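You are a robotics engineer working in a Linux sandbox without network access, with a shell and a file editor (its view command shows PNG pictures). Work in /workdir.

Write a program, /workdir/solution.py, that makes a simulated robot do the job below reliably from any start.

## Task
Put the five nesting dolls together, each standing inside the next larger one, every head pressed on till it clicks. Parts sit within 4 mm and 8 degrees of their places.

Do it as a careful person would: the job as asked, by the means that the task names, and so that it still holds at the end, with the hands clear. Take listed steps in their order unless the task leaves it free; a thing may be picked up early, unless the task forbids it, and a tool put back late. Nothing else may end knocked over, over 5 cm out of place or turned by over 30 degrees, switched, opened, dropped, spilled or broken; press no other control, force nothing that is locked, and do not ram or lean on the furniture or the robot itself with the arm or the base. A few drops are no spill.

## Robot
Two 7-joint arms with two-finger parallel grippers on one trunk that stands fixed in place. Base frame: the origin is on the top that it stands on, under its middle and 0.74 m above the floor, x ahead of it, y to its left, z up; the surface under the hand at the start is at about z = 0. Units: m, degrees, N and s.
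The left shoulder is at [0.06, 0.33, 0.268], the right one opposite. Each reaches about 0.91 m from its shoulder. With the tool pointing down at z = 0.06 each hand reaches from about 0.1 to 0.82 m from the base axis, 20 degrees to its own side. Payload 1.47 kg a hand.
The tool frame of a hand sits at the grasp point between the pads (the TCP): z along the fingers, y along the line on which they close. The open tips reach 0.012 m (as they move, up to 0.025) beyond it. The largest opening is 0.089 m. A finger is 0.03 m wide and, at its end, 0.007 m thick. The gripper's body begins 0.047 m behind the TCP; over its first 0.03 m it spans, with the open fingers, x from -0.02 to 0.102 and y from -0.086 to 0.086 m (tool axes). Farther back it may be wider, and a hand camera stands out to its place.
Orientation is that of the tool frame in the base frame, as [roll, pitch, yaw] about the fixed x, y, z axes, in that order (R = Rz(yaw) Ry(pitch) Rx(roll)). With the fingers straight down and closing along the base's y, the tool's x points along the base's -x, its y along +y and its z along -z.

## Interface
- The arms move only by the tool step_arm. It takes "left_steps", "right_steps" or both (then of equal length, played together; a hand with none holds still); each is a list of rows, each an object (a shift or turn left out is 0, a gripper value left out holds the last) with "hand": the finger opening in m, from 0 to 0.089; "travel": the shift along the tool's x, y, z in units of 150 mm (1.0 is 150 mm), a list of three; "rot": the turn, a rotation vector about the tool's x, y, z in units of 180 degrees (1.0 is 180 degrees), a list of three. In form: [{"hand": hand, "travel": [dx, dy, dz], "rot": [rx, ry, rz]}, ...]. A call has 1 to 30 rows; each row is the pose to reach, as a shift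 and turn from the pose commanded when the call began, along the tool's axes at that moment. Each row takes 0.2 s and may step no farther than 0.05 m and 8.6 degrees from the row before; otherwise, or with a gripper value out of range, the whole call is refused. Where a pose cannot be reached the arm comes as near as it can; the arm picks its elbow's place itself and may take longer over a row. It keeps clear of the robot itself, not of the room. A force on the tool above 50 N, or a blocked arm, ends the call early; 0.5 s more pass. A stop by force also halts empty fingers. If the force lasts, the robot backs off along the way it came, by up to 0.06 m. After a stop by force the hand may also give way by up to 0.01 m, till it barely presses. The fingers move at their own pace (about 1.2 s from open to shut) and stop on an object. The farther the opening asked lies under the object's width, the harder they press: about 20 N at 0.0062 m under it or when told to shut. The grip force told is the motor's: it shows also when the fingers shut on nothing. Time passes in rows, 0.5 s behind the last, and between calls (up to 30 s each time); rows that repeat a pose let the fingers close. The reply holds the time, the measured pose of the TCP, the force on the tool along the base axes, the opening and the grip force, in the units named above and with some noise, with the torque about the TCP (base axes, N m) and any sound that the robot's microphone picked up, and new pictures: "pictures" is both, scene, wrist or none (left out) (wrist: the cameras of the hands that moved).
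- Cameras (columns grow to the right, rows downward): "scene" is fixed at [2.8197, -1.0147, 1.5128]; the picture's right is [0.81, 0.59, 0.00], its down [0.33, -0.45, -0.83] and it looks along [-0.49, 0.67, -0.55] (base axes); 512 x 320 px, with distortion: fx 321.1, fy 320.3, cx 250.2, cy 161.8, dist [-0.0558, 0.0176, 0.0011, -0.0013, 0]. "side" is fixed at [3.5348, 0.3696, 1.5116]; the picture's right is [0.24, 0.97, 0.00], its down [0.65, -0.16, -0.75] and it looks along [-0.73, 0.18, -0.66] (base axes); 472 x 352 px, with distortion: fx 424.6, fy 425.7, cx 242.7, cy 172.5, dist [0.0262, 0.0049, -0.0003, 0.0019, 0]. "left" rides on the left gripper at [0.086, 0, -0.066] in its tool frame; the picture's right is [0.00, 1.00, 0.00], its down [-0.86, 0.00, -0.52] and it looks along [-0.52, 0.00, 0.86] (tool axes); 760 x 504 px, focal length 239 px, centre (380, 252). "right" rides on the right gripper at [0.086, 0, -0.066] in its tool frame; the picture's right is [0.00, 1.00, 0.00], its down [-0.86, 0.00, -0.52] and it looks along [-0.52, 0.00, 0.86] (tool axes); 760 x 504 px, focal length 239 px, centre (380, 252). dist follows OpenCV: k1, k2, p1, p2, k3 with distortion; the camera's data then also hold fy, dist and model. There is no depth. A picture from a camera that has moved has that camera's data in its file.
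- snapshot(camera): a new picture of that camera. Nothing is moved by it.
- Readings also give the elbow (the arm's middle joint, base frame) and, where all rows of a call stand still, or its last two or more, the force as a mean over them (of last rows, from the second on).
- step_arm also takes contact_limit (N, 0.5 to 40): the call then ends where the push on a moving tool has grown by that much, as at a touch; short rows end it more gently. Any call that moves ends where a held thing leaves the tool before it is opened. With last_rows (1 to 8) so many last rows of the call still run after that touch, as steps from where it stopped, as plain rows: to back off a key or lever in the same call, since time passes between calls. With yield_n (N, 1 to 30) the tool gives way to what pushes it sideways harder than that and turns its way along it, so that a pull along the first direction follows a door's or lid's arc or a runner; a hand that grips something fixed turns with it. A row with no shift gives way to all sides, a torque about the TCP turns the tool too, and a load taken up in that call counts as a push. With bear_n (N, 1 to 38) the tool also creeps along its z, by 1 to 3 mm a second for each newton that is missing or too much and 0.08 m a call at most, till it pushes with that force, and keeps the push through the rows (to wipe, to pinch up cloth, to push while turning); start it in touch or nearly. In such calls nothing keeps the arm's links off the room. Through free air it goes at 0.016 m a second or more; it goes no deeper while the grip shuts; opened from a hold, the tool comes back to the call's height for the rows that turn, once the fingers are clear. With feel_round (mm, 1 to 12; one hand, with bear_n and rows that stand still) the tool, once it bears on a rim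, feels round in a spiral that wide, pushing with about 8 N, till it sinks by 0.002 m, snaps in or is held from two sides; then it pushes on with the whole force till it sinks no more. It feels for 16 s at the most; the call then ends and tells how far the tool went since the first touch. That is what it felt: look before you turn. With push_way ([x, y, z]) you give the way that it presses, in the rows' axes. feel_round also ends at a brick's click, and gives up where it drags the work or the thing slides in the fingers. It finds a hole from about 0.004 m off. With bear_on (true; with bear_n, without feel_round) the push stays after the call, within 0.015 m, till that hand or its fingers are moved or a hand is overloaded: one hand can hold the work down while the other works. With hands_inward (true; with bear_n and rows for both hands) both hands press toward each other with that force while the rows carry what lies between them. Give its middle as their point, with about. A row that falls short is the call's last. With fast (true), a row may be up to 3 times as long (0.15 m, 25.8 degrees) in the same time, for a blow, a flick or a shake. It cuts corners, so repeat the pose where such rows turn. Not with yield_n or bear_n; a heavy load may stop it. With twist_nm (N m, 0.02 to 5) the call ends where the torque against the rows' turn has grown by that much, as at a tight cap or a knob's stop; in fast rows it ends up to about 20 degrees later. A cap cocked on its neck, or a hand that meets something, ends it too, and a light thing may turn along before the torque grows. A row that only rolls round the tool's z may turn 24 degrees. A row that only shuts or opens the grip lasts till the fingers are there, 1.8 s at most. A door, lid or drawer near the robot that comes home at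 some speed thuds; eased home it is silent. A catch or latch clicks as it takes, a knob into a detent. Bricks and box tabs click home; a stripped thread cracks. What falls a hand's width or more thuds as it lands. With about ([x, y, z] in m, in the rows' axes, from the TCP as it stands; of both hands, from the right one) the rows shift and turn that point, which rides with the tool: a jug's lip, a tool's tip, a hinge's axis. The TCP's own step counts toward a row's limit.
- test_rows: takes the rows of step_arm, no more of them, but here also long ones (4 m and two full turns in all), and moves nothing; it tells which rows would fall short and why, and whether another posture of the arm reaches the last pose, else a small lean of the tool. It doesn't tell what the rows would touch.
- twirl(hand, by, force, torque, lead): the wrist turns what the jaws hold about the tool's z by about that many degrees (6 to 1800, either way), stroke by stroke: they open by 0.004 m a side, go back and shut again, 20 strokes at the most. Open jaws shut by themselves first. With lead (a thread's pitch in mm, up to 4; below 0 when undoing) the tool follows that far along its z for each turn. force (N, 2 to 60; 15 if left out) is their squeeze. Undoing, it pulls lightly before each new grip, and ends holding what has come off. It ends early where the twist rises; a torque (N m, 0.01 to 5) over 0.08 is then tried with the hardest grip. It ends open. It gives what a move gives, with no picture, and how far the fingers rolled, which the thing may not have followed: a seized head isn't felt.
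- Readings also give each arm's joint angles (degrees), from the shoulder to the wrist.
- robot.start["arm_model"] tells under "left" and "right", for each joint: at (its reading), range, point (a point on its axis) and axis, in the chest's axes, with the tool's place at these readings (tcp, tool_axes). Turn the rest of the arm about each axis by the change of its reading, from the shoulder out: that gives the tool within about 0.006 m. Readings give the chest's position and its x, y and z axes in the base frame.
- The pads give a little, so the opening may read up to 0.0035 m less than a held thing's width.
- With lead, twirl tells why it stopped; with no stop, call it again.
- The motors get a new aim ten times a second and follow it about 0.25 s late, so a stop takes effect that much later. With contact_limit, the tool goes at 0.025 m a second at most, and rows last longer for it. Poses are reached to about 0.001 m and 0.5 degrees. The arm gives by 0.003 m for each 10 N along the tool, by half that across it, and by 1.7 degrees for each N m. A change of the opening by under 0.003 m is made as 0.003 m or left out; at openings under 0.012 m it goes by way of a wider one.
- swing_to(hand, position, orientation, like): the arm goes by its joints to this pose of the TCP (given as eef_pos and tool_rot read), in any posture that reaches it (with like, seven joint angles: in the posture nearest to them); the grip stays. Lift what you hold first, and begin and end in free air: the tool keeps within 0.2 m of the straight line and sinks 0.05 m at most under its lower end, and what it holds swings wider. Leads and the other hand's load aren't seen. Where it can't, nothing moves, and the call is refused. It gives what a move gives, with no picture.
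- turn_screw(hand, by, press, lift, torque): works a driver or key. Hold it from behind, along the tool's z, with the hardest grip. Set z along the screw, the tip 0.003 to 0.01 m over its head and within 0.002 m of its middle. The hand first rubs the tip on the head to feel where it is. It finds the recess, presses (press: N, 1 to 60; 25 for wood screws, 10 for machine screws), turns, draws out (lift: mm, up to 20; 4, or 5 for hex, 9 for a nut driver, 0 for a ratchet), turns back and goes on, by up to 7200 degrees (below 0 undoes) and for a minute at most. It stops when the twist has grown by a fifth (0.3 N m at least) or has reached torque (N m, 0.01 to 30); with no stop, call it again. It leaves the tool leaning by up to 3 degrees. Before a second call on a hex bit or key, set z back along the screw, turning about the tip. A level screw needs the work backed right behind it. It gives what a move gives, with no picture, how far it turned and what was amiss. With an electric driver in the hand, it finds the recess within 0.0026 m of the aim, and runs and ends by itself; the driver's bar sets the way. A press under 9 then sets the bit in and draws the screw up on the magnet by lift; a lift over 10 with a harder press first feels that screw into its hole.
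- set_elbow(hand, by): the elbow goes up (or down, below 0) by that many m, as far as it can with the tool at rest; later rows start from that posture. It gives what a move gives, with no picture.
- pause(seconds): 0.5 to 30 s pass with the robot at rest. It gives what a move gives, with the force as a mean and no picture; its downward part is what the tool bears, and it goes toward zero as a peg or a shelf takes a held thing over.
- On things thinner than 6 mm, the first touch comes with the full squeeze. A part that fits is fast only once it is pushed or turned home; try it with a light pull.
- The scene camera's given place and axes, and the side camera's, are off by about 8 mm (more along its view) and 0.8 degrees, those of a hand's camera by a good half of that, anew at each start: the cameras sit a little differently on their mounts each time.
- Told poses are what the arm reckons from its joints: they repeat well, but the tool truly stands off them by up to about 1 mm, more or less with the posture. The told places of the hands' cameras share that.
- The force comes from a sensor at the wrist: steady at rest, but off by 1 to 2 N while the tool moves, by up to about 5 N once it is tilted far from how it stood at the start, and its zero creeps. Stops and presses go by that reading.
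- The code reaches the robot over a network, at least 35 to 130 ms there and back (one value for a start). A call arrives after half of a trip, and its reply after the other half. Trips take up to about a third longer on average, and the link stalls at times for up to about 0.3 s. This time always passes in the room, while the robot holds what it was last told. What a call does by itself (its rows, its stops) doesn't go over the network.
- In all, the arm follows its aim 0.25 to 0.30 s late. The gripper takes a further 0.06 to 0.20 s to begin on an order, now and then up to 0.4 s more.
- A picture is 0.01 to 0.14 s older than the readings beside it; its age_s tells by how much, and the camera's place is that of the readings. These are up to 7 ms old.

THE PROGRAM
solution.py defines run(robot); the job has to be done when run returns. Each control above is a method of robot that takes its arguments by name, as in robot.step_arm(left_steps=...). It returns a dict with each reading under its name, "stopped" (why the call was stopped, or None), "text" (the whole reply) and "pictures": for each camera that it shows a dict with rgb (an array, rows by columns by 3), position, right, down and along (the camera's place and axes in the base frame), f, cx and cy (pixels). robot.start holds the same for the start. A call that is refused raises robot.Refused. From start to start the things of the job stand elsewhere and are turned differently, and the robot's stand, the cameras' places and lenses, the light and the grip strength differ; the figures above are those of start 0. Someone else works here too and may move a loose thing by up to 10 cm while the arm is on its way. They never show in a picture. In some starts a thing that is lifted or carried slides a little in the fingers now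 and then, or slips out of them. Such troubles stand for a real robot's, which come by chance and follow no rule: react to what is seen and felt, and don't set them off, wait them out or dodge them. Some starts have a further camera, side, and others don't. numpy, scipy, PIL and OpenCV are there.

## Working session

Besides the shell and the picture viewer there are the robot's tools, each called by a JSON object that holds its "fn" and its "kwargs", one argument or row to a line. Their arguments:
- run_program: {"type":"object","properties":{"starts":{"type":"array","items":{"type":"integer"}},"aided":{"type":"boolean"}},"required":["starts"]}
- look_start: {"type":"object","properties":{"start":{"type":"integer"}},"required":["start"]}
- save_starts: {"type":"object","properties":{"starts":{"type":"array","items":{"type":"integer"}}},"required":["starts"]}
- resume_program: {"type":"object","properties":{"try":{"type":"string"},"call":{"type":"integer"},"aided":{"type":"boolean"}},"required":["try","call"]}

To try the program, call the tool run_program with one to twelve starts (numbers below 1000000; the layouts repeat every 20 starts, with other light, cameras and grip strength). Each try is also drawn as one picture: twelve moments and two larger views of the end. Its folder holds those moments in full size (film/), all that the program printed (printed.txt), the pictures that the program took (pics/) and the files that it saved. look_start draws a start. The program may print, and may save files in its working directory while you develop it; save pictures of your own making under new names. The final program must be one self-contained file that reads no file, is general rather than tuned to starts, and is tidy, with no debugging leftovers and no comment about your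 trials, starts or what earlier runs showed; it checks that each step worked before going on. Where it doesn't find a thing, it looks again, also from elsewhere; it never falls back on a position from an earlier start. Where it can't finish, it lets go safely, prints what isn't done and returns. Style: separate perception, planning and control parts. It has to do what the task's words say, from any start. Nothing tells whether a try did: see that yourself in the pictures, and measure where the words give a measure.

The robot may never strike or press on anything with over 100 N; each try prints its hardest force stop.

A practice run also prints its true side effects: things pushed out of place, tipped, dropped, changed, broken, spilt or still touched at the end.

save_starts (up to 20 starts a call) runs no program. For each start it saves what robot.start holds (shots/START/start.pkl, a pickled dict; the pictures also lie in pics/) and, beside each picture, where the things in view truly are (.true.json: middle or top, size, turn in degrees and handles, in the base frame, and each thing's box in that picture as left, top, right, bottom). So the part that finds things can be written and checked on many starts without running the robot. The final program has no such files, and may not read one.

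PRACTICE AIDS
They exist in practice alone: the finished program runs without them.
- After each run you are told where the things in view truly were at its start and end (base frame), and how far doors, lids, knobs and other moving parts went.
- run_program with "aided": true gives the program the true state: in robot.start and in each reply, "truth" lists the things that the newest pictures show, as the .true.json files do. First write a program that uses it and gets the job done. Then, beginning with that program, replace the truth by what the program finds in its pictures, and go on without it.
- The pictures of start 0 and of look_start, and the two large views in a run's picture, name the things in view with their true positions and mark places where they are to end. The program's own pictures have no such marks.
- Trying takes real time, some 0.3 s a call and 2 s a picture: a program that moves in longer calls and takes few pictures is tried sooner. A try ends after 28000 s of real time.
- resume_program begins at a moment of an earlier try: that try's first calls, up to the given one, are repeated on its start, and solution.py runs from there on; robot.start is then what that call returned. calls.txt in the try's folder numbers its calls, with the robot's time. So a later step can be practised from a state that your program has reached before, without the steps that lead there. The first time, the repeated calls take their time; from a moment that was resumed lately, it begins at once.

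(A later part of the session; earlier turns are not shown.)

```bash
cd /workdir && cat dev/p1_model.py dev/p2_perception.py
```

```text
"""Puts five nesting dolls together, from the smallest outward.

Models:      the shapes of the dolls, of the hand and of the arms.
Perception:  finds the pieces in the hand cameras' pictures and calibrates those cameras.
Planning:    chooses grasps, places to set down and low, clear ways.
Control:     moves the arms, checks every step and decides anew from what it sees.
"""
import contextlib
import copy
import functools
import itertools
from dataclasses import dataclass, replace

import cv2
import numpy as np
from scipy import ndimage, optimize
from scipy.spatial.transform import Rotation, Slerp

# ======================================================================================
# Models
# ======================================================================================

UP = np.array([0.0, 0.0, 1.0])

# The dolls, smallest first: colour, largest radius and height when closed.
COLOURS = ("orange", "yellow", "green", "blue", "red")
RADII = (0.0091, 0.0143, 0.0195, 0.02475, 0.030)
HEIGHTS = (0.030, 0.048, 0.069, 0.0935, 0.123)
# Their common outline: (share of the height, share of the largest radius).
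OUTLINE = np.array([
    (0.0, 0.76), (0.035, 0.80), (0.1, 0.885), (0.2, 0.96), (0.3, 0.99), (0.38, 1.0), (0.45, 0.993),
    (0.51, 0.968), (0.56, 0.905), (0.62, 0.785), (0.68, 0.712), (0.74, 0.695), (0.81, 0.687),
    (0.88, 0.606), (0.94, 0.45), (0.98, 0.255), (1.0, 0.0)])
FOOT_BAND, BELLY, SEAM, NECK, DOME = 0.035, 0.37, 0.42, 0.685, 0.78  # shares of the height
STRIPES = ((FOOT_BAND, 0.11), (0.31, 0.38))
LIP_HEIGHT, LEDGE, CHAMFER, WALL, FLOOR = 0.0051, 0.0015, 0.0013, 0.0033, 0.004
BOARD_SIZE, BOARD_TOP = np.array([0.5, 0.22]), 0.007
PAINT, WOOD, HOLE, DARK, STRIPED = range(5)


class Setback(Exception):
    """A step didn't work out; the table has to be looked at anew."""


class Unreachable(Setback):
    """This arm has no way to do it."""


def unit(v):
    return v / np.maximum(np.linalg.norm(v, axis=-1, keepdims=True), 1e-12)


def turn(axis, degrees):
    return Rotation.from_rotvec(np.asarray(axis, float) * np.radians(degrees)).as_matrix()


def angle_between(a, b):
    return float(np.degrees(np.arccos(np.clip(a @ b, -1, 1))))


def turn_onto(a, b):
    """The smallest rotation that takes the direction a to b."""
    return turn(unit(np.cross(a, b)), angle_between(a, b))


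def level(degrees):
    """The level direction with that bearing."""
    return np.array([np.cos(np.radians(degrees)), np.sin(np.radians(degrees)), 0.0])


def bearing(v):
    return float(np.degrees(np.arctan2(v[1], v[0])))


def wrap(degrees):
    return (degrees + 180) % 360 - 180


def frames_along(axes):
    """Rotation matrices whose third columns are the given axes."""
    helper = np.where(np.abs(axes[..., 2:]) < 0.8, UP, level(0))
    x = unit(np.cross(helper, axes))
    return np.stack([x, np.cross(axes, x), axes], -1)


def revolve(rz, count):
    """Turns (radius, height) pairs round the z axis: an array of pairs by count by 3."""
    phi = np.arange(count) * 2 * np.pi / count
    r, z = rz[:, :1], rz[:, 1:]
    return np.stack([r * np.cos(phi), r * np.sin(phi), z + 0 * phi], -1)


class Shape:
    """A skirt, a head or a closed doll: a solid of revolution, with z upward from its foot."""

    def __init__(self, size, kind):
        self.size, self.kind = size, kind
        self.name = f"{COLOURS[size]} {kind}"
        self.radius, self.full_height = RADII[size], HEIGHTS[size]
        self.first_share = SEAM if kind == "head" else 0.0
        self.bands, self.rings = self._make_bands()
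        self.outline = np.vstack([points for _, points in self.bands])
        self.height = self.outline[:, 1].max()
        self.bound = np.hypot(self.radius, self.height / 2)
        self.wall = np.vstack([p for _, p in self.bands if p[-1, 1] > p[0, 1]])
        self.mesh = self._make_mesh()
        self.patches = self._make_patches()
        self.lying_tilt = min(range(70, 121, 2), key=self.rest_height)

    def z_at(self, share):
        return (share - self.first_share) * self.full_height

    def radius_at(self, z):
        return np.interp(z, self.wall[:, 1], self.wall[:, 0])

    def rest_height(self, tilt):
        """Height of the middle over the lowest point, with the axis that far from upright."""
        (r, z), tilt = self.outline.T, np.radians(tilt)[..., None]
        return np.max(r * np.sin(tilt) + (self.height / 2 - z) * np.cos(tilt), -1)

    def _side(self, low, high):
        shares = [low, *(s for s in OUTLINE[:, 0] if low < s < high), high]
        return np.array([(self.radius * np.interp(s, *OUTLINE.T), self.z_at(s)) for s in shares])

    def _make_bands(self):
        """The smooth bands (material, outline) and the sharp rings (material, rz, normal, outward)."""
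        seam = self._side(SEAM, 1.0)[0]
        r, z = seam
        foot = self._side(0.0, FOOT_BAND)
        base = [(DARK, [(0, 0), foot[0]]), (DARK, foot)]
        if self.kind == "head":
            mouth = (r - LEDGE, 0)
            bands = [(HOLE, [(0, 0), mouth]), (WOOD, [mouth, seam]), (PAINT, self._side(SEAM, 1.0))]
            rings = [(HOLE, mouth, [(0, -1)], (1, 0)), (PAINT, seam, [(0, -1), (1, 0)], (0, -1))]
        elif self.kind == "skirt":
            top = z + LIP_HEIGHT
            lip = [seam, (r - LEDGE, z), (r - LEDGE, top - 1.5 * CHAMFER), (r - LEDGE - CHAMFER, top),
                   (r - WALL, top)]
            bands = [*base, (PAINT, self._side(FOOT_BAND, SEAM)),
                     *((WOOD, pair) for pair in zip(lip, lip[1:])), (HOLE, [lip[-1], (0, top)])]
            rings = [(HOLE, lip[-1], [(0, 1)], (1, 0)), (PAINT, seam, [(0, 1), (1, 0)], (0, 1))]
        else:
            bands, rings = [*base, (PAINT, self._side(FOOT_BAND, 1.0))], []
        if self.kind != "head":
            hem = self._side(STRIPES[0][1] if self.size > 1 else FOOT_BAND, 1.0)[0]  # where the paint begins
            rings.append((PAINT, hem, [(0.95, -0.3)], (0, -1)))
        return [(material, np.array(points, float)) for material, points in bands], rings

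    def _sample_bands(self, spacing):
        """For each band: its material, evenly spaced outline points and their normals."""
        for material, points in self.bands:
            run = np.r_[0, np.cumsum(np.linalg.norm(np.diff(points, axis=0), axis=1))]
            at = np.linspace(0, run[-1], int(np.ceil(run[-1] / spacing)) + 1)
            rz = np.stack([np.interp(at, run, column) for column in points.T], 1)
            yield material, rz, unit(np.gradient(rz, axis=0))[:, ::-1] * (1, -1)

    def _make_mesh(self):
        """A grid of surface points with normals and materials, to find the contour on."""
        bands = list(self._sample_bands(self.radius / 8))
        return (revolve(np.vstack([rz for _, rz, _ in bands]), 48),
                revolve(np.vstack([normals for _, _, normals in bands]), 48),
                np.concatenate([np.full(len(rz), material) for material, rz, _ in bands]))

    def _make_patches(self):
        """Small surface patches (place from the middle, normal times area, material)."""
        places, areas, materials = [], [], []
        spacing = self.radius / 4
        for material, rz, _ in self._sample_bands(spacing):
            for a, b in zip(rz, rz[1:]):
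                middle = (a + b) / 2 - (0, self.height / 2)
                girth = 2 * np.pi * middle[0]
                count = int(np.ceil(girth / spacing))
                places.append(revolve(middle[None], count)[0])
                areas.append(revolve((b - a)[None, ::-1] * (1, -1) * girth / count, count)[0])
                striped = any(self.z_at(low) < (a + b)[1] / 2 < self.z_at(high) for low, high in STRIPES)
                materials += [STRIPED if striped else material] * count
        return np.vstack(places), np.vstack(areas), np.array(materials)


SHAPES = {(size, kind): Shape(size, kind) for size in range(len(COLOURS))
          for kind in (("doll", "skirt", "head") if size else ("doll",))}


@dataclass(frozen=True, eq=False)
class Pose:
    """A rigid frame: its origin and the matrix whose columns are its axes."""
    at: np.ndarray
    axes: np.ndarray

    def to_world(self, points):
        return points @ self.axes.T + self.at

    def to_local(self, points):
        return (points - self.at) @ self.axes

    def then(self, local):
        return Pose(self.to_world(local.at), self.axes @ local.axes)

    def inverse(self):
        return Pose(-self.at @ self.axes, self.axes.T)

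    def shifted(self, by):
        return Pose(self.at + by, self.axes)


@dataclass(frozen=True, eq=False)
class Piece:
    """A shape somewhere: its middle and the direction from its foot to its top."""
    shape: Shape
    middle: np.ndarray
    axis: np.ndarray

    @property
    def foot(self):
        return self.middle - self.axis * self.shape.height / 2

    @property
    def tilt(self):
        return angle_between(self.axis, UP)

    @property
    def lowest(self):
        return self.middle[2] - self.shape.rest_height(self.tilt)

    @property
    def highest(self):
        return self.middle[2] + self.shape.rest_height(180 - self.tilt)

    def point_at(self, share):
        return self.foot + self.axis * self.shape.z_at(share)

    def carried_by(self, pose):
        return Piece(self.shape, pose.to_world(self.middle), pose.axes @ self.axis)

    def gap_to(self, points):
        """About how far the points are outside the piece, taken as solid."""
        offsets = points - self.foot
        z = offsets @ self.axis
        r = np.sqrt(np.maximum(np.sum(offsets ** 2, -1) - z ** 2, 0))
        aside, beyond = r - self.shape.radius_at(z), np.maximum(-z, z - self.shape.height)
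        return np.where((aside > 0) & (beyond > 0), np.hypot(aside, beyond), np.maximum(aside, beyond))

    def surface(self):
        return Pose(self.middle, frames_along(self.axis)).to_world(self.shape.patches[0])


def standing(shape, foot, axis=UP):
    return Piece(shape, foot + axis * shape.height / 2, axis)


def seated(shape, skirt):
    """Where a head, or the next smaller doll, belongs on or in the skirt."""
    height = skirt.shape.z_at(SEAM) if shape.kind == "head" else FLOOR
    return standing(shape, skirt.foot + skirt.axis * height, skirt.axis)


def board_depth(board, points):
    """How far the points lie inside the board's edge, seen from above; negative outside."""
    return np.min(BOARD_SIZE / 2 - np.abs(board.to_local(points)[..., :2]), -1)


def unrest(board, shape, middles, axes):
    """From 0 for poses in which a piece rests on the board or the table, to 1 for others."""
    tilts = np.degrees(np.arccos(np.clip(axes[:, 2], -1, 1)))
    depths, lowest = board_depth(board, middles), middles[:, 2] - shape.rest_height(tilts)
    at_edge = (depths > -shape.bound - 0.003) & (depths < 0.005)
    floating = np.where(at_edge, np.abs(lowest - BOARD_TOP / 2) - BOARD_TOP / 2,
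                        np.abs(lowest - BOARD_TOP * (depths > 0)))
    leaning = np.minimum(90 - np.abs(tilts - 90), np.abs(tilts - 95) - 18) - 30 * at_edge
    return np.minimum(1, np.maximum(floating - 0.0015, 0) / 0.008 + np.maximum(leaning, 0) / 30)


MAX_OPENING, PAD_HALF_WIDTH = 0.089, 0.015
MAX_SLIDE = 0.15  # the share of a doll's height by which its dome can slide down between the pads


def tip_reach(opening):
    """How far the fingertips stand beyond the TCP: they swing on links 55 mm long."""
    return np.sqrt(0.055 ** 2 - (opening / 2 - 0.009) ** 2) - 0.030


def finger_boxes(opening):
    """The fingers and their links as boxes (x, y and z ranges) in the tool frame."""
    tip, inner = tip_reach(opening), opening / 2
    steps = ((0.0, 0.014, 0.007), (0.014, 0.042, 0.014), (0.042, 0.052, 0.022), (0.052, 0.062, 0.033),
             (0.062, 0.088, 0.046))
    return [((-PAD_HALF_WIDTH, PAD_HALF_WIDTH), sorted((side * inner, side * (inner + thickness))),
             (tip - far, tip - near)) for near, far, thickness in steps for side in (-1, 1)]


PALM_BOX = ((-0.028, 0.028), (-0.052, 0.052), (-0.075, -0.047))
REAR_BOXES = [((-0.039, 0.039), (-0.050, 0.050), (-0.170, -0.075)),   # housing
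              ((-0.062, -0.039), (-0.018, 0.018), (-0.125, -0.083)),  # plug
              ((0.039, 0.072), (-0.015, 0.015), (-0.130, -0.092)),    # camera bracket
              ((0.072, 0.108), (-0.022, 0.022), (-0.104, -0.066))]    # camera


def box_points(box, spacing):
    """Points over the faces of a box, at most that far apart."""
    ticks = [np.linspace(low, high, int(np.ceil((high - low) / spacing)) + 1) for low, high in box]
    grid = np.stack(np.meshgrid(*ticks, indexing="ij"), -1)
    outer = np.ones(grid.shape[:3], bool)
    outer[1:-1, 1:-1, 1:-1] = False
    return grid[outer]


@functools.lru_cache(maxsize=None)
def _hand_points(millimetres):
    return np.vstack([box_points(box, 0.008) for box in finger_boxes(millimetres / 1000)]
                     + [box_points(box, 0.015) for box in [PALM_BOX, *REAR_BOXES]])


def hand_points(opening):
    """Points over the whole hand, in the tool frame."""
    return _hand_points(round(opening * 1000))


WRIST_BACK = 0.247  # from the TCP back to the wrist's middle
WRIST_POINTS = revolve(np.array([(0.045, -0.19), (0.085, -0.205), (0.12, -0.22), (0.12, -0.25), (0.12, -0.28)]),
                       36).reshape(-1, 3)


def tool_down(heading):
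    """Tool axes with the fingers straight down and the camera toward that bearing."""
    return turn(UP, heading) @ np.diag([1.0, -1.0, -1.0])


def lean_of(pose):
    """The rotation vector (degrees) that leans a tool from straight down to this pose."""
    return unit(np.cross(-UP, pose.axes[:, 2])) * angle_between(-UP, pose.axes[:, 2])


def heading_of(pose):
    return bearing(turn(lean_of(pose), -1) @ pose.axes[:, 0])


def wrist_of(pose):
    return pose.at - WRIST_BACK * pose.axes[:, 2]


# ======================================================================================
# Perception
# ======================================================================================

# After white balance: hue, how far it may be off, and the saturation from which it counts.
PAINT_TONES = ((18, 7, 0.52), (41, 6.5, 0.48), (122, 52, 0.2), (222, 26, 0.28), (0, 9, 0.42))
WOOD_TONE, CREAM_TONE, BOARD_TONE = (31.5, 6.5, 0.27), (39, 8, 0.2), (20, 16, 0.18)
SHADED_YELLOW_TONE = (34, 6.5, 0.5)  # the hue of wood, but more vivid for its brightness
WORK_AREA = np.array([(-0.15, -0.62), (0.9, 0.62)])
GOOD_MATCH, POOR_MATCH = 0.36, 0.18
ONE_SIDED_BIAS = 0.00035  # a skirt of which only the near side shows seems this much nearer


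def ramp(x, low, high):
    return np.clip((x - low) / (high - low), 0, 1)


def white_balanced(rgb):
    """The picture scaled so that its bright, pale parts (the table top) are 1, 1, 1."""
    pixels = rgb[::4, ::4].reshape(-1, 3).astype(float)
    pixels = pixels[(pixels.max(1) < 250) & (pixels.min(1) > 0.6 * pixels.max(1))]
    brightness = pixels.sum(1)
    white = np.median(pixels[brightness >= 0.75 * np.percentile(brightness, 97)], 0)
< truncated lines 364-722 >
...e, [view]) * matcher.quality(piece)[0]
        fits.append(((support + 0.01) * (1 - abs(swing) / 100) * (1 - 15 * slide), piece))
    return best_of(fits).carried_by(tool.inverse())


def calibrate_roughly(mount, pieces, views):
    """Finds the camera's level offset from how the pieces' colours seem to shift as the wrist turns."""
    steps = np.linspace(-0.036, 0.036, 25)
    shifts = np.array(list(itertools.product(steps, steps, [0])))
    rows, seen = [0.05 * np.eye(4)], [np.zeros(4)]
    for view in views:
        if np.linalg.norm(lean_of(view.tool)) < 5:
            scores = sum(Matcher(piece.shape.size, [view]).scores(piece.shape, piece.middle + shifts, piece.axis[None])
                         for piece in pieces)
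            if scores.max() > 50:
                rows.append(np.hstack([np.eye(2), -view.tool.axes[:2, :2]]))
                seen.append(shifts[scores.argmax(), :2])
    shift, offset = np.linalg.lstsq(np.vstack(rows), np.concatenate(seen), rcond=None)[0].reshape(2, 2)
    mount.correct(np.r_[offset @ mount.pose.axes[:2], 0, 0, 0])
    return [replace(piece, middle=piece.middle + np.r_[shift, 0]) for piece in pieces]


def calibrate(mount, pieces, views):
    """Fits the camera's mount and the pieces together, to views with the wrist turned variously."""
    pieces, trust = calibrate_roughly(mount, pieces, views), stiffness(0.006, 0.8)
    for reach in (14, 14, 12, 12, 9, 9, 7, 7, 5, 5, 4, 3, 2, 2, 2):
        normal = np.kron(np.eye(len(pieces) + 1), stiffness(0.004, 12 / reach))
        pull = np.zeros(len(normal))
        normal[:6, :6], pull[:6] = trust, -trust @ mount.correction
        for (index, piece), view in itertools.product(enumerate(pieces, 1), views):
            others = [other for other in pieces if other is not piece]
            points, across, offsets = measure_edges(piece, view, others, reach)
            rows = np.hstack([-motion_rows(points, across, view.camera.at) @ np.kron(np.eye(2), view.camera.axes),
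                              motion_rows(points, across, piece.middle)])
            weighted = rows.T * edge_weights(offsets, reach)
            slots = np.r_[0:6, 6 * index:6 * index + 6]
            normal[np.ix_(slots, slots)] += weighted @ rows
            pull[slots] += weighted @ offsets
        steps = np.linalg.solve(normal, pull).reshape(-1, 6)
        mount.correct(steps[0])
        pieces = [nudged(piece, step) for piece, step in zip(pieces, steps[1:])]
    return pieces


def find_board(views):
    """The pose of the work board, a brown rectangle on the pale table, or None."""
    cell, half = 0.004, 72
    x, y = np.meshgrid(*(np.arange(low, high, cell) for low, high in WORK_AREA.T), indexing="ij")
    plane = np.dstack([x, y, np.full_like(x, BOARD_TOP)])
    votes = seen = 0
    for view in views:
        pixels = view.project(plane)
        votes += view.sample(view.board * view.open, pixels)
        seen += view.sample(view.open, pixels)
    votes /= np.maximum(seen, 1)
    around = plane[:2 * half + 1, :2 * half + 1] - plane[half, half]

    def pattern(heading, shift=(0, 0)):
        depth = board_depth(Pose(np.r_[shift, 0], turn(UP, heading)), around)
        return np.tanh(depth / cell) * np.exp(-(depth / 0.02) ** 2)

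    matches = [cv2.filter2D(votes, -1, pattern(heading), borderType=cv2.BORDER_CONSTANT)
               for heading in range(0, 180, 3)]
    step, i, j = np.unravel_index(np.argmax(matches), np.shape(matches))
    window = np.pad(votes, half)[i:i + 2 * half + 1, j:j + 2 * half + 1]
    best = optimize.minimize(lambda v: -np.sum(window * pattern(3 * step + v[2], v[:2] * cell)),
                             np.zeros(3), method="Powell", options={"xtol": 0.02})
    if -best.fun < 0.15 * np.abs(pattern(0)).sum():
        return None
    return Pose(plane[i, j] + np.r_[best.x[:2] * cell, 0], turn(UP, 3 * step + best.x[2]))


def pierces_wall(piece, skirt):
    """Whether the piece would be partly inside the skirt and partly beside it."""
    points = piece.surface()
    beside = ((points - skirt.foot) @ skirt.axis < skirt.shape.height - 0.004) & (skirt.gap_to(points) > 0.002)
    return overlap(piece, skirt) and beside.mean() > 0.05


def fits_into(shape, other):
    return other.kind == "skirt" and other.size > shape.size


def caps(head, skirt):
    """Whether the one is the other's head and lies loose on its mouth."""
    return ((head.shape.kind, skirt.shape.kind) == ("head", "skirt") and head.shape.size == skirt.shape.size
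            and angle_between(head.axis, skirt.axis) < 60
            and np.linalg.norm(head.foot - skirt.point_at(SEAM)) < 0.6 * skirt.shape.radius + 0.003)


def clash(a, b):
    """Whether two pieces can't both be where they are said to be."""
    if caps(a, b) or caps(b, a):
        return False
    if fits_into(b.shape, a.shape):
        a, b = b, a
    return pierces_wall(a, b) if fits_into(a.shape, b.shape) else overlap(a, b)


def cup_of(piece, others):
    """The skirt that the piece is in, or None."""
    return next((other for other in others if fits_into(piece.shape, other.shape) and overlap(piece, other)), None)


def is_borne(piece, others):
    """Whether the piece rests on the ground or on another one."""
    return piece.lowest > -0.012 and (piece.lowest < BOARD_TOP + 0.015
                                      or any(other.gap_to(piece.surface()).min() < 0.003 for other in others))


def candidates(matcher, shape, known, guesses=()):
    """The poses at which the views show the shape, as (score, piece): on the ground or in a skirt."""
    pieces = [matcher.climb(guess, 0.15) for guess in guesses]
    spots = matcher.spots()
    for origin, ray in spots:
        pieces += matcher.search(shape, origin, ray, BOARD_TOP / 2)
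    tries = [(matcher, piece, 1.15 if piece in guesses else 1.0) for piece in (*guesses, *pieces)
             if not cup_of(piece, known)]
    for skirt in known:
        mouth = skirt.foot + skirt.axis * skirt.shape.height
        if fits_into(shape, skirt.shape) and any(
                np.linalg.norm(np.cross(mouth - origin, ray)) < 1.5 * skirt.shape.radius for origin, ray in spots):
            inside = matcher.within(skirt)
            upright = standing(shape, skirt.foot + FLOOR * skirt.axis, skirt.axis)
            tries.append((inside, inside.climb(upright, 0.06), 1.3))
            for ground in (skirt.lowest + FLOOR, skirt.highest - shape.radius / 2):
                tries += [(inside, piece, 1.0) for piece in inside.search(shape, skirt.middle, -UP, ground)]
    found = []
    for judge, piece, likelihood in tries:
        if (is_borne(piece, known) and not any(clash(piece, other) for other in known)
                and judge.quality(piece, [other for other in known if other is not judge.cup])[0] > GOOD_MATCH):
            found.append((likelihood * judge.score(piece), piece))
    return [(score, piece) for score, piece in found if score > 0]


def total_score(found):
    return sum(score for score, _ in found)


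def paired(one, other, views):
    """Two candidates together, each with its score cut by the share of it that the other hides."""
    return [(score * np.mean([~hidden(piece.surface(), view.camera.at, [cover]) for view in views]), piece)
            for (score, piece), (_, cover) in ((one, other), (other, one))]


def capped(matcher, skirt):
    """The skirt and its head, as (score, piece), if the views show the head loose on it, square or aslant."""
    matcher, shape, options = matcher.within(None), SHAPES[matcher.size, "head"], []
    for tilt, heading, lift in [(0, 0, 0), *itertools.product((12, 24, 36, 48), range(0, 360, 20), (0, 0.15, 0.3))]:
        axis = turn(level(heading), tilt) @ UP
        head = standing(shape, skirt.point_at(SEAM) + CHAMFER * UP + shape.radius * np.r_[0.3 * axis[:2], lift], axis)
        options.append([(matcher.score(skirt, [head]), skirt), (matcher.score(head) * (0.9 if tilt else 1), head)])
    best = max(options, key=total_score)
    quality, share = matcher.quality(best[1][1])
    return best if quality > 1.5 * GOOD_MATCH and share > 0.3 else []


def best_of(found):
    return max(found, key=lambda candidate: candidate[0], default=(0, None))[1]


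class Sightings(dict):
    """Pieces by their shapes."""

    def __missing__(self, shape):
        raise Setback(f"the {shape.name} is out of sight")


class World:
    """What is known of the table: the board and the pieces that aren't shut away or in the hand."""

    def __init__(self, board):
        self.board, self.pieces = board, Sightings()
        self.closed = 0  # the largest doll that is closed, with all smaller ones in it
        self.filled = 0  # the largest skirt that was seen with its doll standing in it

    def expected(self):
        return [shape for (size, kind), shape in SHAPES.items()
                if (size == self.closed if kind == "doll" else size > self.closed)]

    def besides(self, *shapes):
        return [piece for shape, piece in self.pieces.items() if shape not in shapes]

    def record(self, *pieces):
        self.pieces.update({piece.shape: piece for piece in pieces})

    def record_closed(self, skirt):
        self.closed = skirt.shape.size
        self.pieces = Sightings({shape: piece for shape, piece in self.pieces.items() if shape.size > self.closed})
        self.record(standing(SHAPES[self.closed, "doll"], skirt.foot))

    def find_all(self, views, held=None):
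        """Finds the pieces anew, the large ones first; returns the shapes that weren't seen."""
        before, self.pieces = self.pieces, Sightings()
        for size in reversed(range(len(COLOURS))):
            if size < self.closed:
                break
            known = self.besides()
            found = [piece for _, piece in self._find_doll(Matcher(size, views, known, self.board), before, held)]
            self.record(*(self.refined(piece, views, known + [other for other in found if other is not piece])
                          for piece in found))
            if self.filled == size and self.is_capped():
                self.record(seated(SHAPES[self.closed, "doll"], self.pieces[SHAPES[size, "skirt"]]))
                break
        return [shape for shape in self.expected() if shape not in self.pieces and shape is not held]

    def _find_doll(self, matcher, before, held):
        """The pieces of one doll that explain the most of its colour, as (score, piece)."""
        skirt, head, doll = (SHAPES.get((matcher.size, kind)) for kind in ("skirt", "head", "doll"))

        def seek(shape):
            guesses = [before[shape]] if shape in before else []
            found = [] if shape in (held, None) else candidates(matcher, shape, self.besides(), guesses)
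            return sorted(found, key=lambda candidate: -candidate[0])[:14]

        if held is doll:
            return []
        skirts, heads = seek(skirt), seek(head)
        choices = [[], *([one] for one in skirts + heads)]
        choices += [paired(one, other, matcher.views) for one, other in itertools.product(skirts, heads)
                    if not overlap(one[1], other[1])]
        if matcher.size == self.closed + 1 and held is None:
            wholes = [self.refined(whole, matcher.views, self.besides()) for _, whole in seek(doll)[:1]]
            choices += [capped(matcher, standing(skirt, piece.foot))
                        for piece in (before.get(skirt), *wholes) if piece and piece.tilt < 5]
        halves = max(choices, key=total_score)
        return halves if matcher.size > self.closed else self._whole_or_apart(seek(doll)[:1], halves)

    def _whole_or_apart(self, whole, halves):
        """Reopens the count if a closed doll is seen to have come apart."""
        if len(halves) == 2:
            (_, skirt), (_, head) = halves
            apart = np.linalg.norm(head.middle - skirt.middle) > 0.7 * skirt.shape.full_height
            if apart and total_score(halves) > 1.4 * total_score(whole):
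                self.closed -= 1
                return halves
        return whole

    def find_one(self, shape, views):
        """Finds one piece anew in close views, and refines its neighbours; None if it isn't in them."""
        others = self.besides(shape)
        matcher = Matcher(shape.size, views, others, self.board)
        guesses = [self.pieces[shape]] if shape in self.pieces else []
        found = candidates(matcher, shape, others, guesses)
        for guess, other in itertools.product(guesses, others):
            if caps(guess, other):
                found = capped(matcher, other)[1:] or found
        piece = best_of(found)
        if piece:
            piece = self.refined(piece, views, others)
            self.record(piece)
        return piece

    def refined(self, piece, views, others):
        """The piece fitted to its edges; where it stands on flat ground, exactly upright."""
        if cup_of(piece, others):
            return fit_piece(piece, views, others, stiffness(0.0005, 2))
        if any(caps(other, piece) for other in others):
            return fit_piece(piece, views, others, stiffness((0.0005, 0.0005, 0.00002), 0.05))
        piece = fit_piece(piece, views, others)
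        depth = board_depth(self.board, piece.foot)
        ground = BOARD_TOP * (depth > 0)
        if piece.tilt > 12 or -piece.shape.radius - 0.003 < depth < 0.006 or abs(piece.foot[2] - ground) > 0.004:
            return piece
        foot, trust = np.r_[piece.middle[:2], ground], stiffness((0.01, 0.01, 0.0004), 0.02)
        fits = [fit_piece(standing(piece.shape, foot + shift), views, others, trust, (4, 3, 2, 2))
                for shift in (0, *(0.0025 * level(heading) for heading in (0, 120, 240)))]
        return max(fits, key=lambda fit: edge_support(fit, views, others))

    def displaced(self, views):
        """The shapes whose recorded places are well in view and don't show them."""
        covered = (SHAPES[self.closed, "doll"], SHAPES[self.closed + 1, "skirt"]) if self.is_capped() else ()
        gone = []
        for shape, piece in self.pieces.items():
            quality, share = Matcher(shape.size, views).quality(piece, self.besides(shape))
            if share > 0.4 and quality < POOR_MATCH and shape not in covered:
                gone.append(shape)
        return gone

    def is_capped(self):
        """Whether the head that is next in turn lies loose on its skirt."""
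        head, skirt = (self.pieces.get(SHAPES.get((self.closed + 1, kind))) for kind in ("head", "skirt"))
        return bool(head and skirt and caps(head, skirt))

    def holds_doll(self, skirt):
        """Whether the closed doll stands down on the floor of that skirt."""
        doll = self.pieces.get(SHAPES[self.closed, "doll"])
        if doll is None:
            return False
        off = doll.point_at(DOME) - seated(doll.shape, skirt).point_at(DOME)
        return (abs(off @ skirt.axis) < 0.003 and np.linalg.norm(off) < 0.0055
                and angle_between(doll.axis, skirt.axis) < 25)
```

```bash
cd /workdir && sed -n 1,340p dev/p4_control.py
```

```text
# ======================================================================================
# Control
# ======================================================================================

TRAVEL_STEP, CARRY_STEP, NEAR_STEP, PRESS_STEP = 0.04, 0.02, 0.004, 0.001  # metres a row
HOME_HEIGHT, TOUCH_FORCE = 0.28, 4
PRESS_TRIES = ((12, 0), (15, 0.0015), (18, -0.0015), (22, 0))  # newtons, metres aside
MAX_SETBACKS, MAX_STEPS = 30, 80


class Link:
    """The robot, its latest readings and what it has heard."""

    def __init__(self, robot):
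        self.robot, self.readings, self.sounds = robot, robot.start, []

    def call(self, control, **arguments):
        try:
            self.readings = getattr(self.robot, control)(**arguments)
        except self.robot.Refused as refusal:
            raise Unreachable(f"{control} was refused: {refusal}") from refusal
        self.sounds += [line for line in self.readings["text"].splitlines() if line.startswith("heard")]
        return self.readings

    def heard_click(self):
        return any("snap" in line or "click" in line for line in self.sounds)


def rows_to(poses, start):
    """The rows that take the tool from the start through the poses, without a jump at half a turn."""
    rows, last = [], np.zeros(3)
    for pose in poses:
        spin = Rotation.from_matrix(start.axes.T @ pose.axes).as_rotvec() / np.pi
        last = min(spin, spin - 2 * unit(spin), key=lambda option: np.linalg.norm(option - last))
        rows.append({"travel": (start.to_local(pose.at) / 0.15).tolist(), "rot": last.tolist()})
    return rows


def resampled(poses, step, degrees):
    """Poses along the same way after the first, at most that far and that many degrees apart."""
    places = np.array([pose.at for pose in poses])
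    turns = Rotation.from_matrix([pose.axes for pose in poses])
    efforts = np.maximum(np.linalg.norm(np.diff(places, axis=0), axis=1) / step,
                         np.degrees((turns[1:] * turns[:-1].inv()).magnitude()) / degrees)
    run = np.r_[0, np.cumsum(efforts + 1e-6)]
    marks = np.linspace(0, run[-1], int(np.ceil(run[-1])) + 1)[1:]
    places = np.stack([np.interp(marks, run, column) for column in places.T], 1)
    return [Pose(*pair) for pair in zip(places, Slerp(run, turns)(marks).as_matrix())]


class Arm:
    """One arm with its gripper and hand camera."""

    def __init__(self, link, side):
        self.link, self.side = link, side
        model = link.readings["arm_model"][side]
        self.shoulder = np.add(model["point"][0], link.readings["chest position"])
        self.joint_sense = model["axis"][0][2]
        self.mount = Mount(link.readings["pictures"][side], self.tool)
        self.grip, self.calibrated, self.parked = None, False, False

    @property
    def tool(self):
        readings = self.link.readings
        return Pose(np.array(readings[f"{self.side}_eef_pos"]),
                    Rotation.from_euler("xyz", readings[f"{self.side}_tool_rot"], degrees=True).as_matrix())

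    @property
    def opening(self):
        return self.link.readings[f"{self.side}_width"]

    @property
    def load(self):
        """The held piece in the base frame, or None."""
        return self.grip and self.grip.load.carried_by(self.tool)

    @property
    def askew(self):
        """Whether the elbow has wandered far round to one side."""
        return abs(self.link.readings[f"{self.side}_joint angles"][2]) > 60

    def body(self):
        """Points over the hand and what it holds, in the tool frame."""
        points = hand_points(self.opening)
        return np.vstack([points, self.grip.load.surface()]) if self.grip else points

    def _step(self, rows, **options):
        """Plays the rows and checks that the load is still held; returns why the call was stopped, or None."""
        stopped = self.link.call("step_arm", **{f"{self.side}_steps": rows}, **options)["stopped"]
        if self.grip and (self.opening < 0.6 * self.grip.width or "left the tool" in (stopped or "")):
            name, self.grip = self.grip.load.shape.name, None
            raise Setback(f"the {name} slipped out of the fingers")
        return stopped

    def follow(self, *legs, step=TRAVEL_STEP, **options):
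        """Goes along the legs, each a list of poses; returns whether it got to the end."""
        poses = [self.tool]
        for leg in legs:
            poses += resampled([poses[-1], *leg], step, 7.5) + leg[-1:]
        for first in range(1, len(poses), 23):
            if self._step(rows_to(poses[first:first + 23], self.tool), **options):
                return False
        return True

    def move(self, pose, step=CARRY_STEP):
        if not self.follow([pose], step=step):
            raise Setback("the arm was stopped on its way")

    def feel(self, *poses, force=TOUCH_FORCE, step=NEAR_STEP):
        """Goes gently through the poses; returns whether it touched something on the way."""
        return not self.follow(*([pose] for pose in poses), step=step, contact_limit=force)

    def can_follow(self, route, *after):
        """Whether the robot says that it can reach all of the route, and the poses after it."""
        marks = [route[0], *resampled(route[:-1], 0.08, 25)[-26:], route[-1], *after]
        try:
            reply = self.link.robot.test_rows(**{f"{self.side}_steps": rows_to(marks, self.tool)})
        except self.link.robot.Refused:
            return False
        return "fall short" not in reply["text"]

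    def set_opening(self, opening):
        if opening == 0 or abs(opening - self.opening) > 0.003:
            self._step([{"hand": float(opening)}] * 3)

    def swing(self, pose, posture=None):
        """Goes by the joints: into the given posture, or else a plain one with the elbow up."""
        toward = bearing(pose.at - self.shoulder)
        plain = [self.joint_sense * toward, -15, 0, 125, 0, 70, self.joint_sense * wrap(toward - heading_of(pose))]
        self.link.call("swing_to", hand=self.side, position=pose.at.tolist(), like=posture or plain,
                       orientation=Rotation.from_matrix(pose.axes).as_euler("xyz", degrees=True).tolist())
        self.parked = False

    def park(self):
        """Swings aside, with the bulge of the shoulder turned away from the other arm's work."""
        if not self.parked:
            heading = 50 * np.sign(self.shoulder[1])
            pose = Pose(self.shoulder * (1, 1, 0) + 0.47 * level(heading) + 0.4 * UP, tool_down(heading))
            self.swing(pose)
            with contextlib.suppress(Unreachable):
                self.swing(pose, [-145, 0, 95, 90, 0, 90, 0])
            self.parked = True

    def last_view(self):
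        return View(self.link.readings["pictures"][self.side], self.mount, self.tool, self.opening)

    def look(self):
        self._step([{}], pictures="wrist")
        return self.last_view()


class Job:
    """Decides step by step from what is seen, and carries the steps out."""

    def __init__(self, robot):
        self.link = Link(robot)
        self.arms = [Arm(self.link, side) for side in ("left", "right")]
        self.arm = self.world = None
        self.views, self.inspected = [], None  # the latest close views, and the arm and piece while they are fresh

    # ----- the course of the job

    def run(self):
        """Returns whether the dolls were put together."""
        self.begin()
        setbacks, upset = 0, False
        for _ in range(MAX_STEPS):
            try:
                if upset:
                    self.recover()
                upset = False
                if self.next_step():
                    return True
            except Setback as setback:
                print(f"Looking again: {setback}.")
                setbacks, upset = setbacks + 1, True
                if setbacks > MAX_SETBACKS:
                    break
        return False

    def begin(self):
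        """Finds the board and takes up work with the arm that reaches it best."""
        views = [arm.last_view() for arm in self.arms]
        board = find_board(views)
        for arm, heading in itertools.product(self.arms, (40, 0)):
            if board is None:
                heading *= np.sign(arm.shoulder[1])
                arm.swing(Pose(arm.shoulder * (1, 1, 0) + 0.5 * level(heading) + 0.35 * UP, tool_down(heading)))
                views.append(arm.look())
                board = find_board(views)
        if board is None:
            raise Setback("the work board wasn't found")
        self.world = World(board)

    def next_step(self):
        """Does the next thing that is needed; returns True when nothing is left to do."""
        world = self.world
        if self.arm is None or not self.arm.calibrated:
            self.use(self.handiest(*world.board.to_world(np.outer((0.7, -0.7), (BOARD_SIZE[0], 0, 0)))))
        doll = SHAPES[world.closed, "doll"]
        if world.closed < len(COLOURS) - 1:
            self.nest(doll, SHAPES[world.closed + 1, "skirt"], SHAPES[world.closed + 1, "head"])
            return False
        upright = self.inspect(doll).tilt < 4
        if not upright:
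            self.relocate(doll)
        return upright

    def nest(self, doll, skirt, head):
        """One step toward shutting the doll in: sets a piece right, stands the doll in or presses the head on."""
        world = self.world
        part = head if world.holds_doll(world.pieces[skirt]) else doll
        self.use(self.handiest(world.pieces[skirt].middle, world.pieces[part].middle))
        for shape in (skirt, part):
            if self.shortfall(self.arm, world.pieces[shape].middle) > 0.025:
                return self.relocate(shape, world.board.at)
        if world.is_capped():
            if part is doll:
                return self.relocate(head)
            if self.link.heard_click():
                return world.record_closed(world.pieces[skirt])
        else:
            piece = self.inspect(skirt)
            if overlap(world.pieces[doll], piece) and not world.find_one(doll, self.views):
                raise Setback(f"the {doll.name} isn't in the {skirt.name}")
            if not self.is_ready(piece):
                return self.relocate(skirt)
            world.filled = world.closed + world.holds_doll(piece)
            part = head if world.holds_doll(piece) else doll
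        piece = self.inspect(part)
        pose = self.reachable_pose(piece, doll) if world.is_capped() else self.reachable_pose(piece)
        if pose is None:
            return self.relocate(part)
        self.pick(piece, straight_grip(part), pose)
        return self.press_on(skirt) if part is head else self.stand_in(skirt)

    def recover(self):
        """Gets clear, sets down what is still in the hand and looks at the whole table."""
        if self.arm is None or not self.arm.calibrated:
            return
        if self.arm.grip:
            try:
                self.set_aside()
            except Setback:
                if self.arm.grip:
                    self.survey(thorough=False)
                    self.set_aside()
        self.arm.move(self.planner().raised(self.arm.tool.shifted(0.03 * UP), self.arm.body(), 0.06))
        self.arm.set_opening(MAX_OPENING)
        self.go_home()
        self.survey()

    def finish(self):
        """Lets go of what is still held and takes the hand away."""
        if self.arm is None:
            return
        try:
            if self.arm.grip:
                self.set_aside()
        except Setback:
            if self.arm.grip:
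                self.arm.feel(self.arm.tool.shifted(-UP * self.arm.load.lowest))
                self.release()
        self.go_home()

    # ----- arms and ways

    def planner(self, *without):
        return Planner(self.arm.shoulder, [arm.shoulder for arm in self.arms], self.world.board,
                       self.world.besides(*without))

    @staticmethod
    def shortfall(arm, *points):
        """How far the worst of the points lies outside the arm's easy range; negative inside."""
        spans = np.linalg.norm((np.array(points) - arm.shoulder)[:, :2], axis=1)
        return max(EASY_SPAN[0] - 0.05 - spans.min(), spans.max() - EASY_SPAN[1])

    def handiest(self, *points):
        if self.arm and self.shortfall(self.arm, *points) <= 0.025:
            return self.arm
        return min(self.arms, key=lambda arm: self.shortfall(arm, *points))

    def go_home(self):
        """Takes the hand up and away, and the arm into its plain posture."""
        home = self.planner().home(HOME_HEIGHT)
        with contextlib.suppress(Unreachable):
            self.travel(home)
        self.arm.swing(home)

    def use(self, arm):
        """Parks the other arm and brings this one in, calibrating its camera the first time."""
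        if arm is not self.arm:
            if self.arm:
                self.go_home()
            for other in self.arms:
                if other is not arm:
                    other.park()
            self.arm = arm
            arm.swing(self.planner().home(HOME_HEIGHT))
        elif arm.askew:
            self.go_home()
        if not arm.calibrated:
            views = [] if any(other.calibrated for other in self.arms) else self.first_look()
            views += self.look_from(self.planner().calibration_poses())
            self.world.record(*calibrate(arm.mount, self.world.besides(), views))
            arm.calibrated = True
            self.survey(views[:3] + views[-1:] if len(views) > 6 else None)

    def first_reachable(self, rated, grip, tries=6):
        """The best of the rated poses for a grip that the arm can truly get to and leave, or None."""
        planner, tried = self.planner(), []
        for _, pose, *_ in rated:
            if len(tried) >= tries:
                break
            if any(angle_between(pose.axes[:, 1], other.axes[:, 1]) < 20
                   and np.linalg.norm(pose.at - other.at) < 0.02 for other in tried):
                continue
            tried.append(pose)
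            route = next(planner.routes(self.arm.tool, backed_off(pose, grip), hand_points(grip.opening)))
            if self.arm.can_follow(route, pose, pose.shifted(0.03 * UP)):
                return pose
        return None

    def reachable_pose(self, piece, *disregarded):
        """A tool pose that has the piece in the straight grip, clear of the other pieces, or None."""
        grip = straight_grip(piece.shape)
        return self.first_reachable(self.planner(piece.shape, *disregarded).poses_for(grip, piece), grip)

    def travel(self, pose):
        """Takes the hand and its load to the pose, over everything on the table."""
        arm = self.arm
        if arm.grip:
            self.world.pieces.pop(arm.grip.load.shape, None)
        routes = self.planner().routes(arm.tool, pose, arm.body(), arm.grip and arm.grip.load)
        route = next(filter(arm.can_follow, itertools.islice(routes, 0, 12, 4)), None)
        if route is None:
            raise Unreachable("the arm has no way to a pose")
        if not arm.follow(route[:1], route[1:-1], route[-1:], step=CARRY_STEP if arm.grip else TRAVEL_STEP):
            raise Setback("the arm was stopped on its way")
        if np.linalg.norm(arm.tool.at - pose.at) > 0.005 or np.linalg.norm(arm.tool.axes - pose.axes) > 0.1:
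```

```bash
cd /workdir && sed -n 340,640p dev/p4_control.py
```

```text
        if np.linalg.norm(arm.tool.at - pose.at) > 0.005 or np.linalg.norm(arm.tool.axes - pose.axes) > 0.1:
            raise Unreachable("the arm fell short of a pose")

    # ----- looking

    def look(self):
        """A view of the table, with anything held blanked out."""
        view = self.arm.look()
        return view.around(self.arm.load) if self.arm.grip else view

    def look_from(self, poses):
        """Views from those of the poses that can be reached."""
        views = []
        for pose in poses:
            with contextlib.suppress(Unreachable):
                self.travel(pose)
                views.append(self.look())
        return views

    def look_at(self, point, poses):
        """Up to two views, from the first of the poses that see the point from clearly different sides."""
        views = []
        for pose in poses:
            sight = unit(pose.then(self.arm.mount.pose).at - point)
            if len(views) < 2 and all(angle_between(sight, unit(view.camera.at - point)) > 20 for view in views):
                views += self.look_from([pose])
        return views

    def first_look(self):
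        """Finds the pieces roughly, with the camera not yet calibrated; returns the views."""
        views = []
        for poses in self.planner().survey_poses():
            views += self.look_from(poses)
            self.world.find_all(views)
            if len(self.world.pieces) > 3:
                return views
        raise Setback("the dolls weren't found")

    def survey(self, views=None, thorough=True):
        """Finds the board and all pieces anew; if thorough, looks from more places while any is missing."""
        self.inspected = None
        groups = self.planner().survey_poses()
        first = next(groups)
        views = views or self.look_from(first)
        if not views:
            raise Unreachable("the arm can't get over the board")
        for more in (*groups, None):
            self.world.board = find_board(views) or self.world.board
            missing = self.world.find_all(views, self.arm.grip and self.arm.grip.load.shape)
            if not missing or not thorough:
                return
            views += self.look_from(more or [])
        raise Setback("not found: " + ", ".join(shape.name for shape in missing))

    def inspect(self, shape):
        """Measures a piece from two places close by, following it if it has been moved."""
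        for _ in range(3):
            if shape not in self.world.pieces:
                break
            expected = self.world.pieces[shape]
            if self.inspected == (self.arm, expected):
                return expected
            rated = self.planner(shape).poses_for(straight_grip(shape), expected)
            heading = heading_of(rated[0][1]) if rated else bearing(expected.middle - self.arm.shoulder)
            poses = self.planner().inspection_poses(expected, heading, self.arm.body())
            self.views = self.look_at(expected.middle, poses[:20])
            if not self.views:
                raise Unreachable(f"the {shape.name} can't be seen from close by")
            piece = self.world.find_one(shape, self.views)
            if piece is None or not all(self.world.find_one(other, self.views)
                                        for other in self.world.displaced(self.views)):
                self.survey()
            elif np.linalg.norm(piece.middle - expected.middle) < 0.02:
                self.inspected = self.arm, piece
                return piece
        raise Setback(f"the {shape.name} doesn't stay where it was seen")

    def is_ready(self, skirt):
        """Whether a doll can be put into the skirt, and its head pressed on, where it stands."""
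        doll, head = SHAPES[skirt.shape.size - 1, "doll"], SHAPES[skirt.shape.size, "head"]
        upright = standing(skirt.shape, skirt.foot)
        return self.planner().stands_firm(skirt) and all(
            self.reachable_pose(seated(part, upright), skirt.shape, doll) for part in (doll, head))

    def check_target(self, piece, view):
        """Measures the inspected piece once more, from where the fingers set out for it."""
        others, guess = self.world.besides(piece.shape), piece
        if piece.tilt > 5:
            guess = fit_piece(piece, self.views + [view], others, stiffness(0.002, 0.2), (12, 12, 10, 8))
        found = fit_piece(guess, [view], others, stiffness((0.002, 0.002, 0.00005), 0.2))
        if (Matcher(piece.shape.size, [view]).quality(found, others)[0] < POOR_MATCH
                or np.linalg.norm(found.middle - piece.middle) > 0.0035 or self.world.displaced([view])):
            raise Setback(f"things have moved round the {piece.shape.name}")
        return found

    def check_load(self, view):
        """Measures how the load sits in the fingers now."""
        arm, shape = self.arm, self.arm.grip.load.shape
        load = fit_load(arm.grip.load, arm.grip.share, view)
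        if Matcher(shape.size, [view]).quality(load.carried_by(view.tool))[0] < GOOD_MATCH:
            raise Setback(f"the {shape.name} doesn't sit in the fingers as it should")
        arm.grip = replace(arm.grip, load=load)

    def check_skirt(self, shape, view):
        """Measures where the skirt stands now, seen past the load; None if it or a neighbour has gone."""
        skirt, others = self.world.pieces[shape], self.world.besides(shape)
        view = view.around(self.arm.load)
        found = fit_piece(skirt, [view], others, stiffness((0.0005, 0.0005, 0.00002), 0.05))
        matcher = Matcher(shape.size, [view])
        if (matcher.quality(found, others)[0] < GOOD_MATCH
                or np.linalg.norm(found.middle - skirt.middle) > 0.0025 or self.world.displaced([view])):
            return None
        return replace(found, middle=found.middle - ONE_SIDED_BIAS * view.tool.axes[:, 0])

    # ----- handling

    def pick(self, piece, grip, pose):
        """Grasps the piece at that tool pose, checking its place before and its width after."""
        arm, self.inspected = self.arm, None
        arm.move(self.planner().raised(arm.tool, hand_points(grip.opening), 0.02))
        arm.set_opening(grip.opening)
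        self.travel(backed_off(pose, grip))
        again = self.check_target(piece, arm.look())
        pose = pose.shifted(again.middle - piece.middle)
        if arm.feel(pose) and np.linalg.norm(arm.tool.at - pose.at) > 0.002:
            arm.move(backed_off(pose, grip))
            raise Setback(f"the fingers touched something on their way to the {piece.shape.name}")
        held = again.carried_by(arm.tool.inverse())
        arm.set_opening(0)
        if not -0.0035 < arm.opening - grip.width < 0.004:
            arm.set_opening(min(MAX_OPENING, max(grip.opening, arm.opening + 0.01)))
            arm.move(backed_off(pose, grip))
            raise Setback(f"the fingers didn't close on the {piece.shape.name} as planned")
        arm.grip = replace(grip, load=Piece(piece.shape, held.middle * (1, 0, 1), unit(held.axis * (1, 0, 1))))
        del self.world.pieces[piece.shape]

    def release(self):
        """Opens the fingers and draws them off the piece."""
        arm, grip = self.arm, self.arm.grip
        self.world.record(arm.load)
        arm.grip = None
        arm.set_opening(grip.opening)
        arm.move(backed_off(arm.tool, grip))

    def put_down(self, placements):
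        """Sets the load down by the first of the placements that can be reached."""
        pose = self.first_reachable(placements, self.arm.grip)
        if pose is None:
            raise Unreachable(f"there is no place for the {self.arm.grip.load.shape.name}")
        goal = next(goal for _, other, goal in placements if other is pose)
        self.travel(pose.shifted(0.012 * UP))
        view = self.arm.look()
        self.check_load(view)
        if self.world.displaced([view.around(self.arm.load)]):
            raise Setback("things have moved on the table")
        righted = aligned(pose, self.arm.grip.load, goal)
        if self.planner().cost(righted, self.arm.grip) < np.inf:
            pose = righted
            self.arm.feel(pose.shifted(0.006 * UP))
        self.arm.feel(pose.shifted(-0.001 * UP), step=1.5 * PRESS_STEP)
        self.release()

    def set_aside(self):
        planner, grip = self.planner(), self.arm.grip
        spots = planner.free_spots(grip.load.shape, self.arm.tool.at, 0.03)
        self.put_down(planner.placements(grip, spots) or planner.placements(grip, spots, grip.load.shape.lying_tilt))

    def relocate(self, shape, near=None):
        """Stands a piece on a free spot of the board, with either arm; else clears the way to it."""
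        place = self.world.pieces[shape].middle
        neighbours = sorted((piece for piece in self.world.besides(shape)
                             if np.linalg.norm(piece.middle - place) < 0.12),
                            key=lambda piece: np.linalg.norm(piece.middle - place))
        first = self.handiest(place)
        arms = [first] + [arm for arm in self.arms if arm is not first and self.shortfall(arm, place) < 0.1]
        tries = list(itertools.product([shape] + [piece.shape for piece in neighbours], arms))
        if neighbours and self.planner(shape).is_hemmed_in(self.world.pieces[shape]):
            tries.sort(key=lambda entry: entry[1] is not first)
        for moved, arm in tries:
            self.use(arm)
            try:
                piece = self.inspect(moved)
            except Unreachable:
                continue
            if moved is not shape:
                near = piece.middle + 0.08 * unit(piece.middle - place)
            if self.try_relocating(piece, piece.middle if near is None else near):
                return
        raise Setback(f"the {shape.name} can't be grasped where it is")

    def try_relocating(self, piece, near):
        """Moves the piece, and any doll in it, with the arm in use; returns whether there was a way."""
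        doll = SHAPES[self.world.closed, "doll"]
        riders = [doll] if piece.shape.kind == "skirt" and self.world.holds_doll(piece) else []
        for grip, poses, placements in self.planner(piece.shape, *riders).relocations(piece, near):
            pose = placements and self.first_reachable(poses, grip, 4)
            if pose and self.first_reachable(placements, grip):
                self.pick(piece, grip, pose)
                for rider in riders:
                    del self.world.pieces[rider]
                self.put_down(placements)
                self.world.record(*(seated(rider, self.world.pieces[piece.shape]) for rider in riders))
                return True
        return False

    def bring_over(self, shape):
        """Brings the load to just over the skirt's rim, lined up; returns the pose that seats it."""
        part, inner = self.arm.grip.load.shape, SHAPES[shape.size - 1, "doll"]
        for _ in range(4):
            pose = self.line_up(shape, inner)
            if pose:
                return pose
            self.inspected = None
            skirt = self.inspect(shape)
            self.inspected = None
            if not self.planner().stands_firm(skirt):
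                break
            if part is not inner and not (self.world.find_one(inner, self.views) and self.world.holds_doll(skirt)):
                break
        raise Setback(f"the {shape.name} isn't ready for the {part.name}")

    def line_up(self, shape, inner):
        """One try at that, by sight; None if the skirt isn't as expected or the load touches it early."""
        arm, part, skirt = self.arm, self.arm.grip.load.shape, self.world.pieces[shape]

        def goal_on(piece):
            return seated(part, standing(shape, piece.point_at(SEAM) - UP * shape.z_at(SEAM)))

        goal = goal_on(skirt)
        pose = self.reachable_pose(goal, shape, inner)
        if pose is None:
            raise Unreachable(f"there is no room over the {shape.name}")
        rim = skirt.highest - goal.foot[2]
        top = rim if part is inner else seated(inner, skirt).highest - goal.foot[2]
        self.travel(aligned(pose, arm.grip.load, goal).shifted(UP * (top + 0.012)))
        for heights in ((top + 0.008, rim + 0.004), (rim + 0.003,), (rim + 0.003,), (rim + 0.003,)):
            view = arm.look()
            self.check_load(view)
            skirt = self.check_skirt(shape, view)
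            if skirt is None:
                return None
            seat = aligned(pose, arm.grip.load, goal_on(skirt))
            error = np.linalg.norm((seat.at - arm.tool.at)[:2])
            if arm.feel(*(seat.shifted(UP * height) for height in heights)):
                return arm.tool if self.link.heard_click() else None
            if len(heights) == 1 and error < 0.001:
                break
        return seat

    def stand_in(self, shape):
        """Lowers the held doll onto the floor of the skirt and lets go."""
        self.link.sounds.clear()
        seat = self.bring_over(shape)
        tips_over_rim = seat.at[2] - tip_reach(self.arm.opening) - self.world.pieces[shape].highest
        end = seat.shifted(UP * max(-0.001, 0.001 - tips_over_rim))
        if not self.arm.feel(end.shifted(0.005 * UP), step=0.003):
            self.arm.feel(end, step=PRESS_STEP)
        if self.arm.tool.at[2] > end.at[2] + 0.008:
            self.arm.move(self.planner().raised(self.arm.tool, self.arm.body(), 0.01), NEAR_STEP)
            raise Setback(f"the doll didn't go down into the {shape.name}")
        self.release()

    def press_on(self, shape):
        """Presses the held head onto the skirt until it clicks, and lets go.

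        Each further try is firmer and a little to one side, the way that the camera judges least well.
        """
        arm, skirt = self.arm, self.world.pieces[shape]
        over_lip = np.linalg.norm(arm.load.foot - skirt.point_at(SEAM)) < LIP_HEIGHT and arm.load.tilt < 6
        self.link.sounds.clear()
        try:
            for force, aside in PRESS_TRIES:
                seat, over_lip = arm.tool if over_lip else self.bring_over(shape), False
                shift = seat.axes[:, 0] * aside
                arm.feel(arm.tool.shifted(shift), seat.shifted(shift - UP * (0.003 + 0.0005 * force)),
                         force=force, step=PRESS_STEP)
                if self.link.heard_click():
                    return self.release()
                arm.move(seat.shifted(UP * 0.012), NEAR_STEP)
        finally:
            if self.link.heard_click():
                self.world.record_closed(self.world.pieces.get(shape, skirt))
        raise Setback(f"the head didn't click onto the {shape.name}")


def run(robot):
    """Nests the dolls, takes the hands away and says what is done."""
    job, done = Job(robot), False
    try:
        done = job.run()
        job.finish()
    except Setback as setback:
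        print(f"Stopped: {setback}.")
    if done:
        print("All five dolls are nested and every head has clicked on.")
    else:
        closed = job.world.closed if job.world else 0
        print("Not done: " + (", ".join(f"the {colour} doll isn't filled and closed" for colour in COLOURS[closed + 1:])
                              or "the closed doll wasn't seen standing upright") + ".")
```

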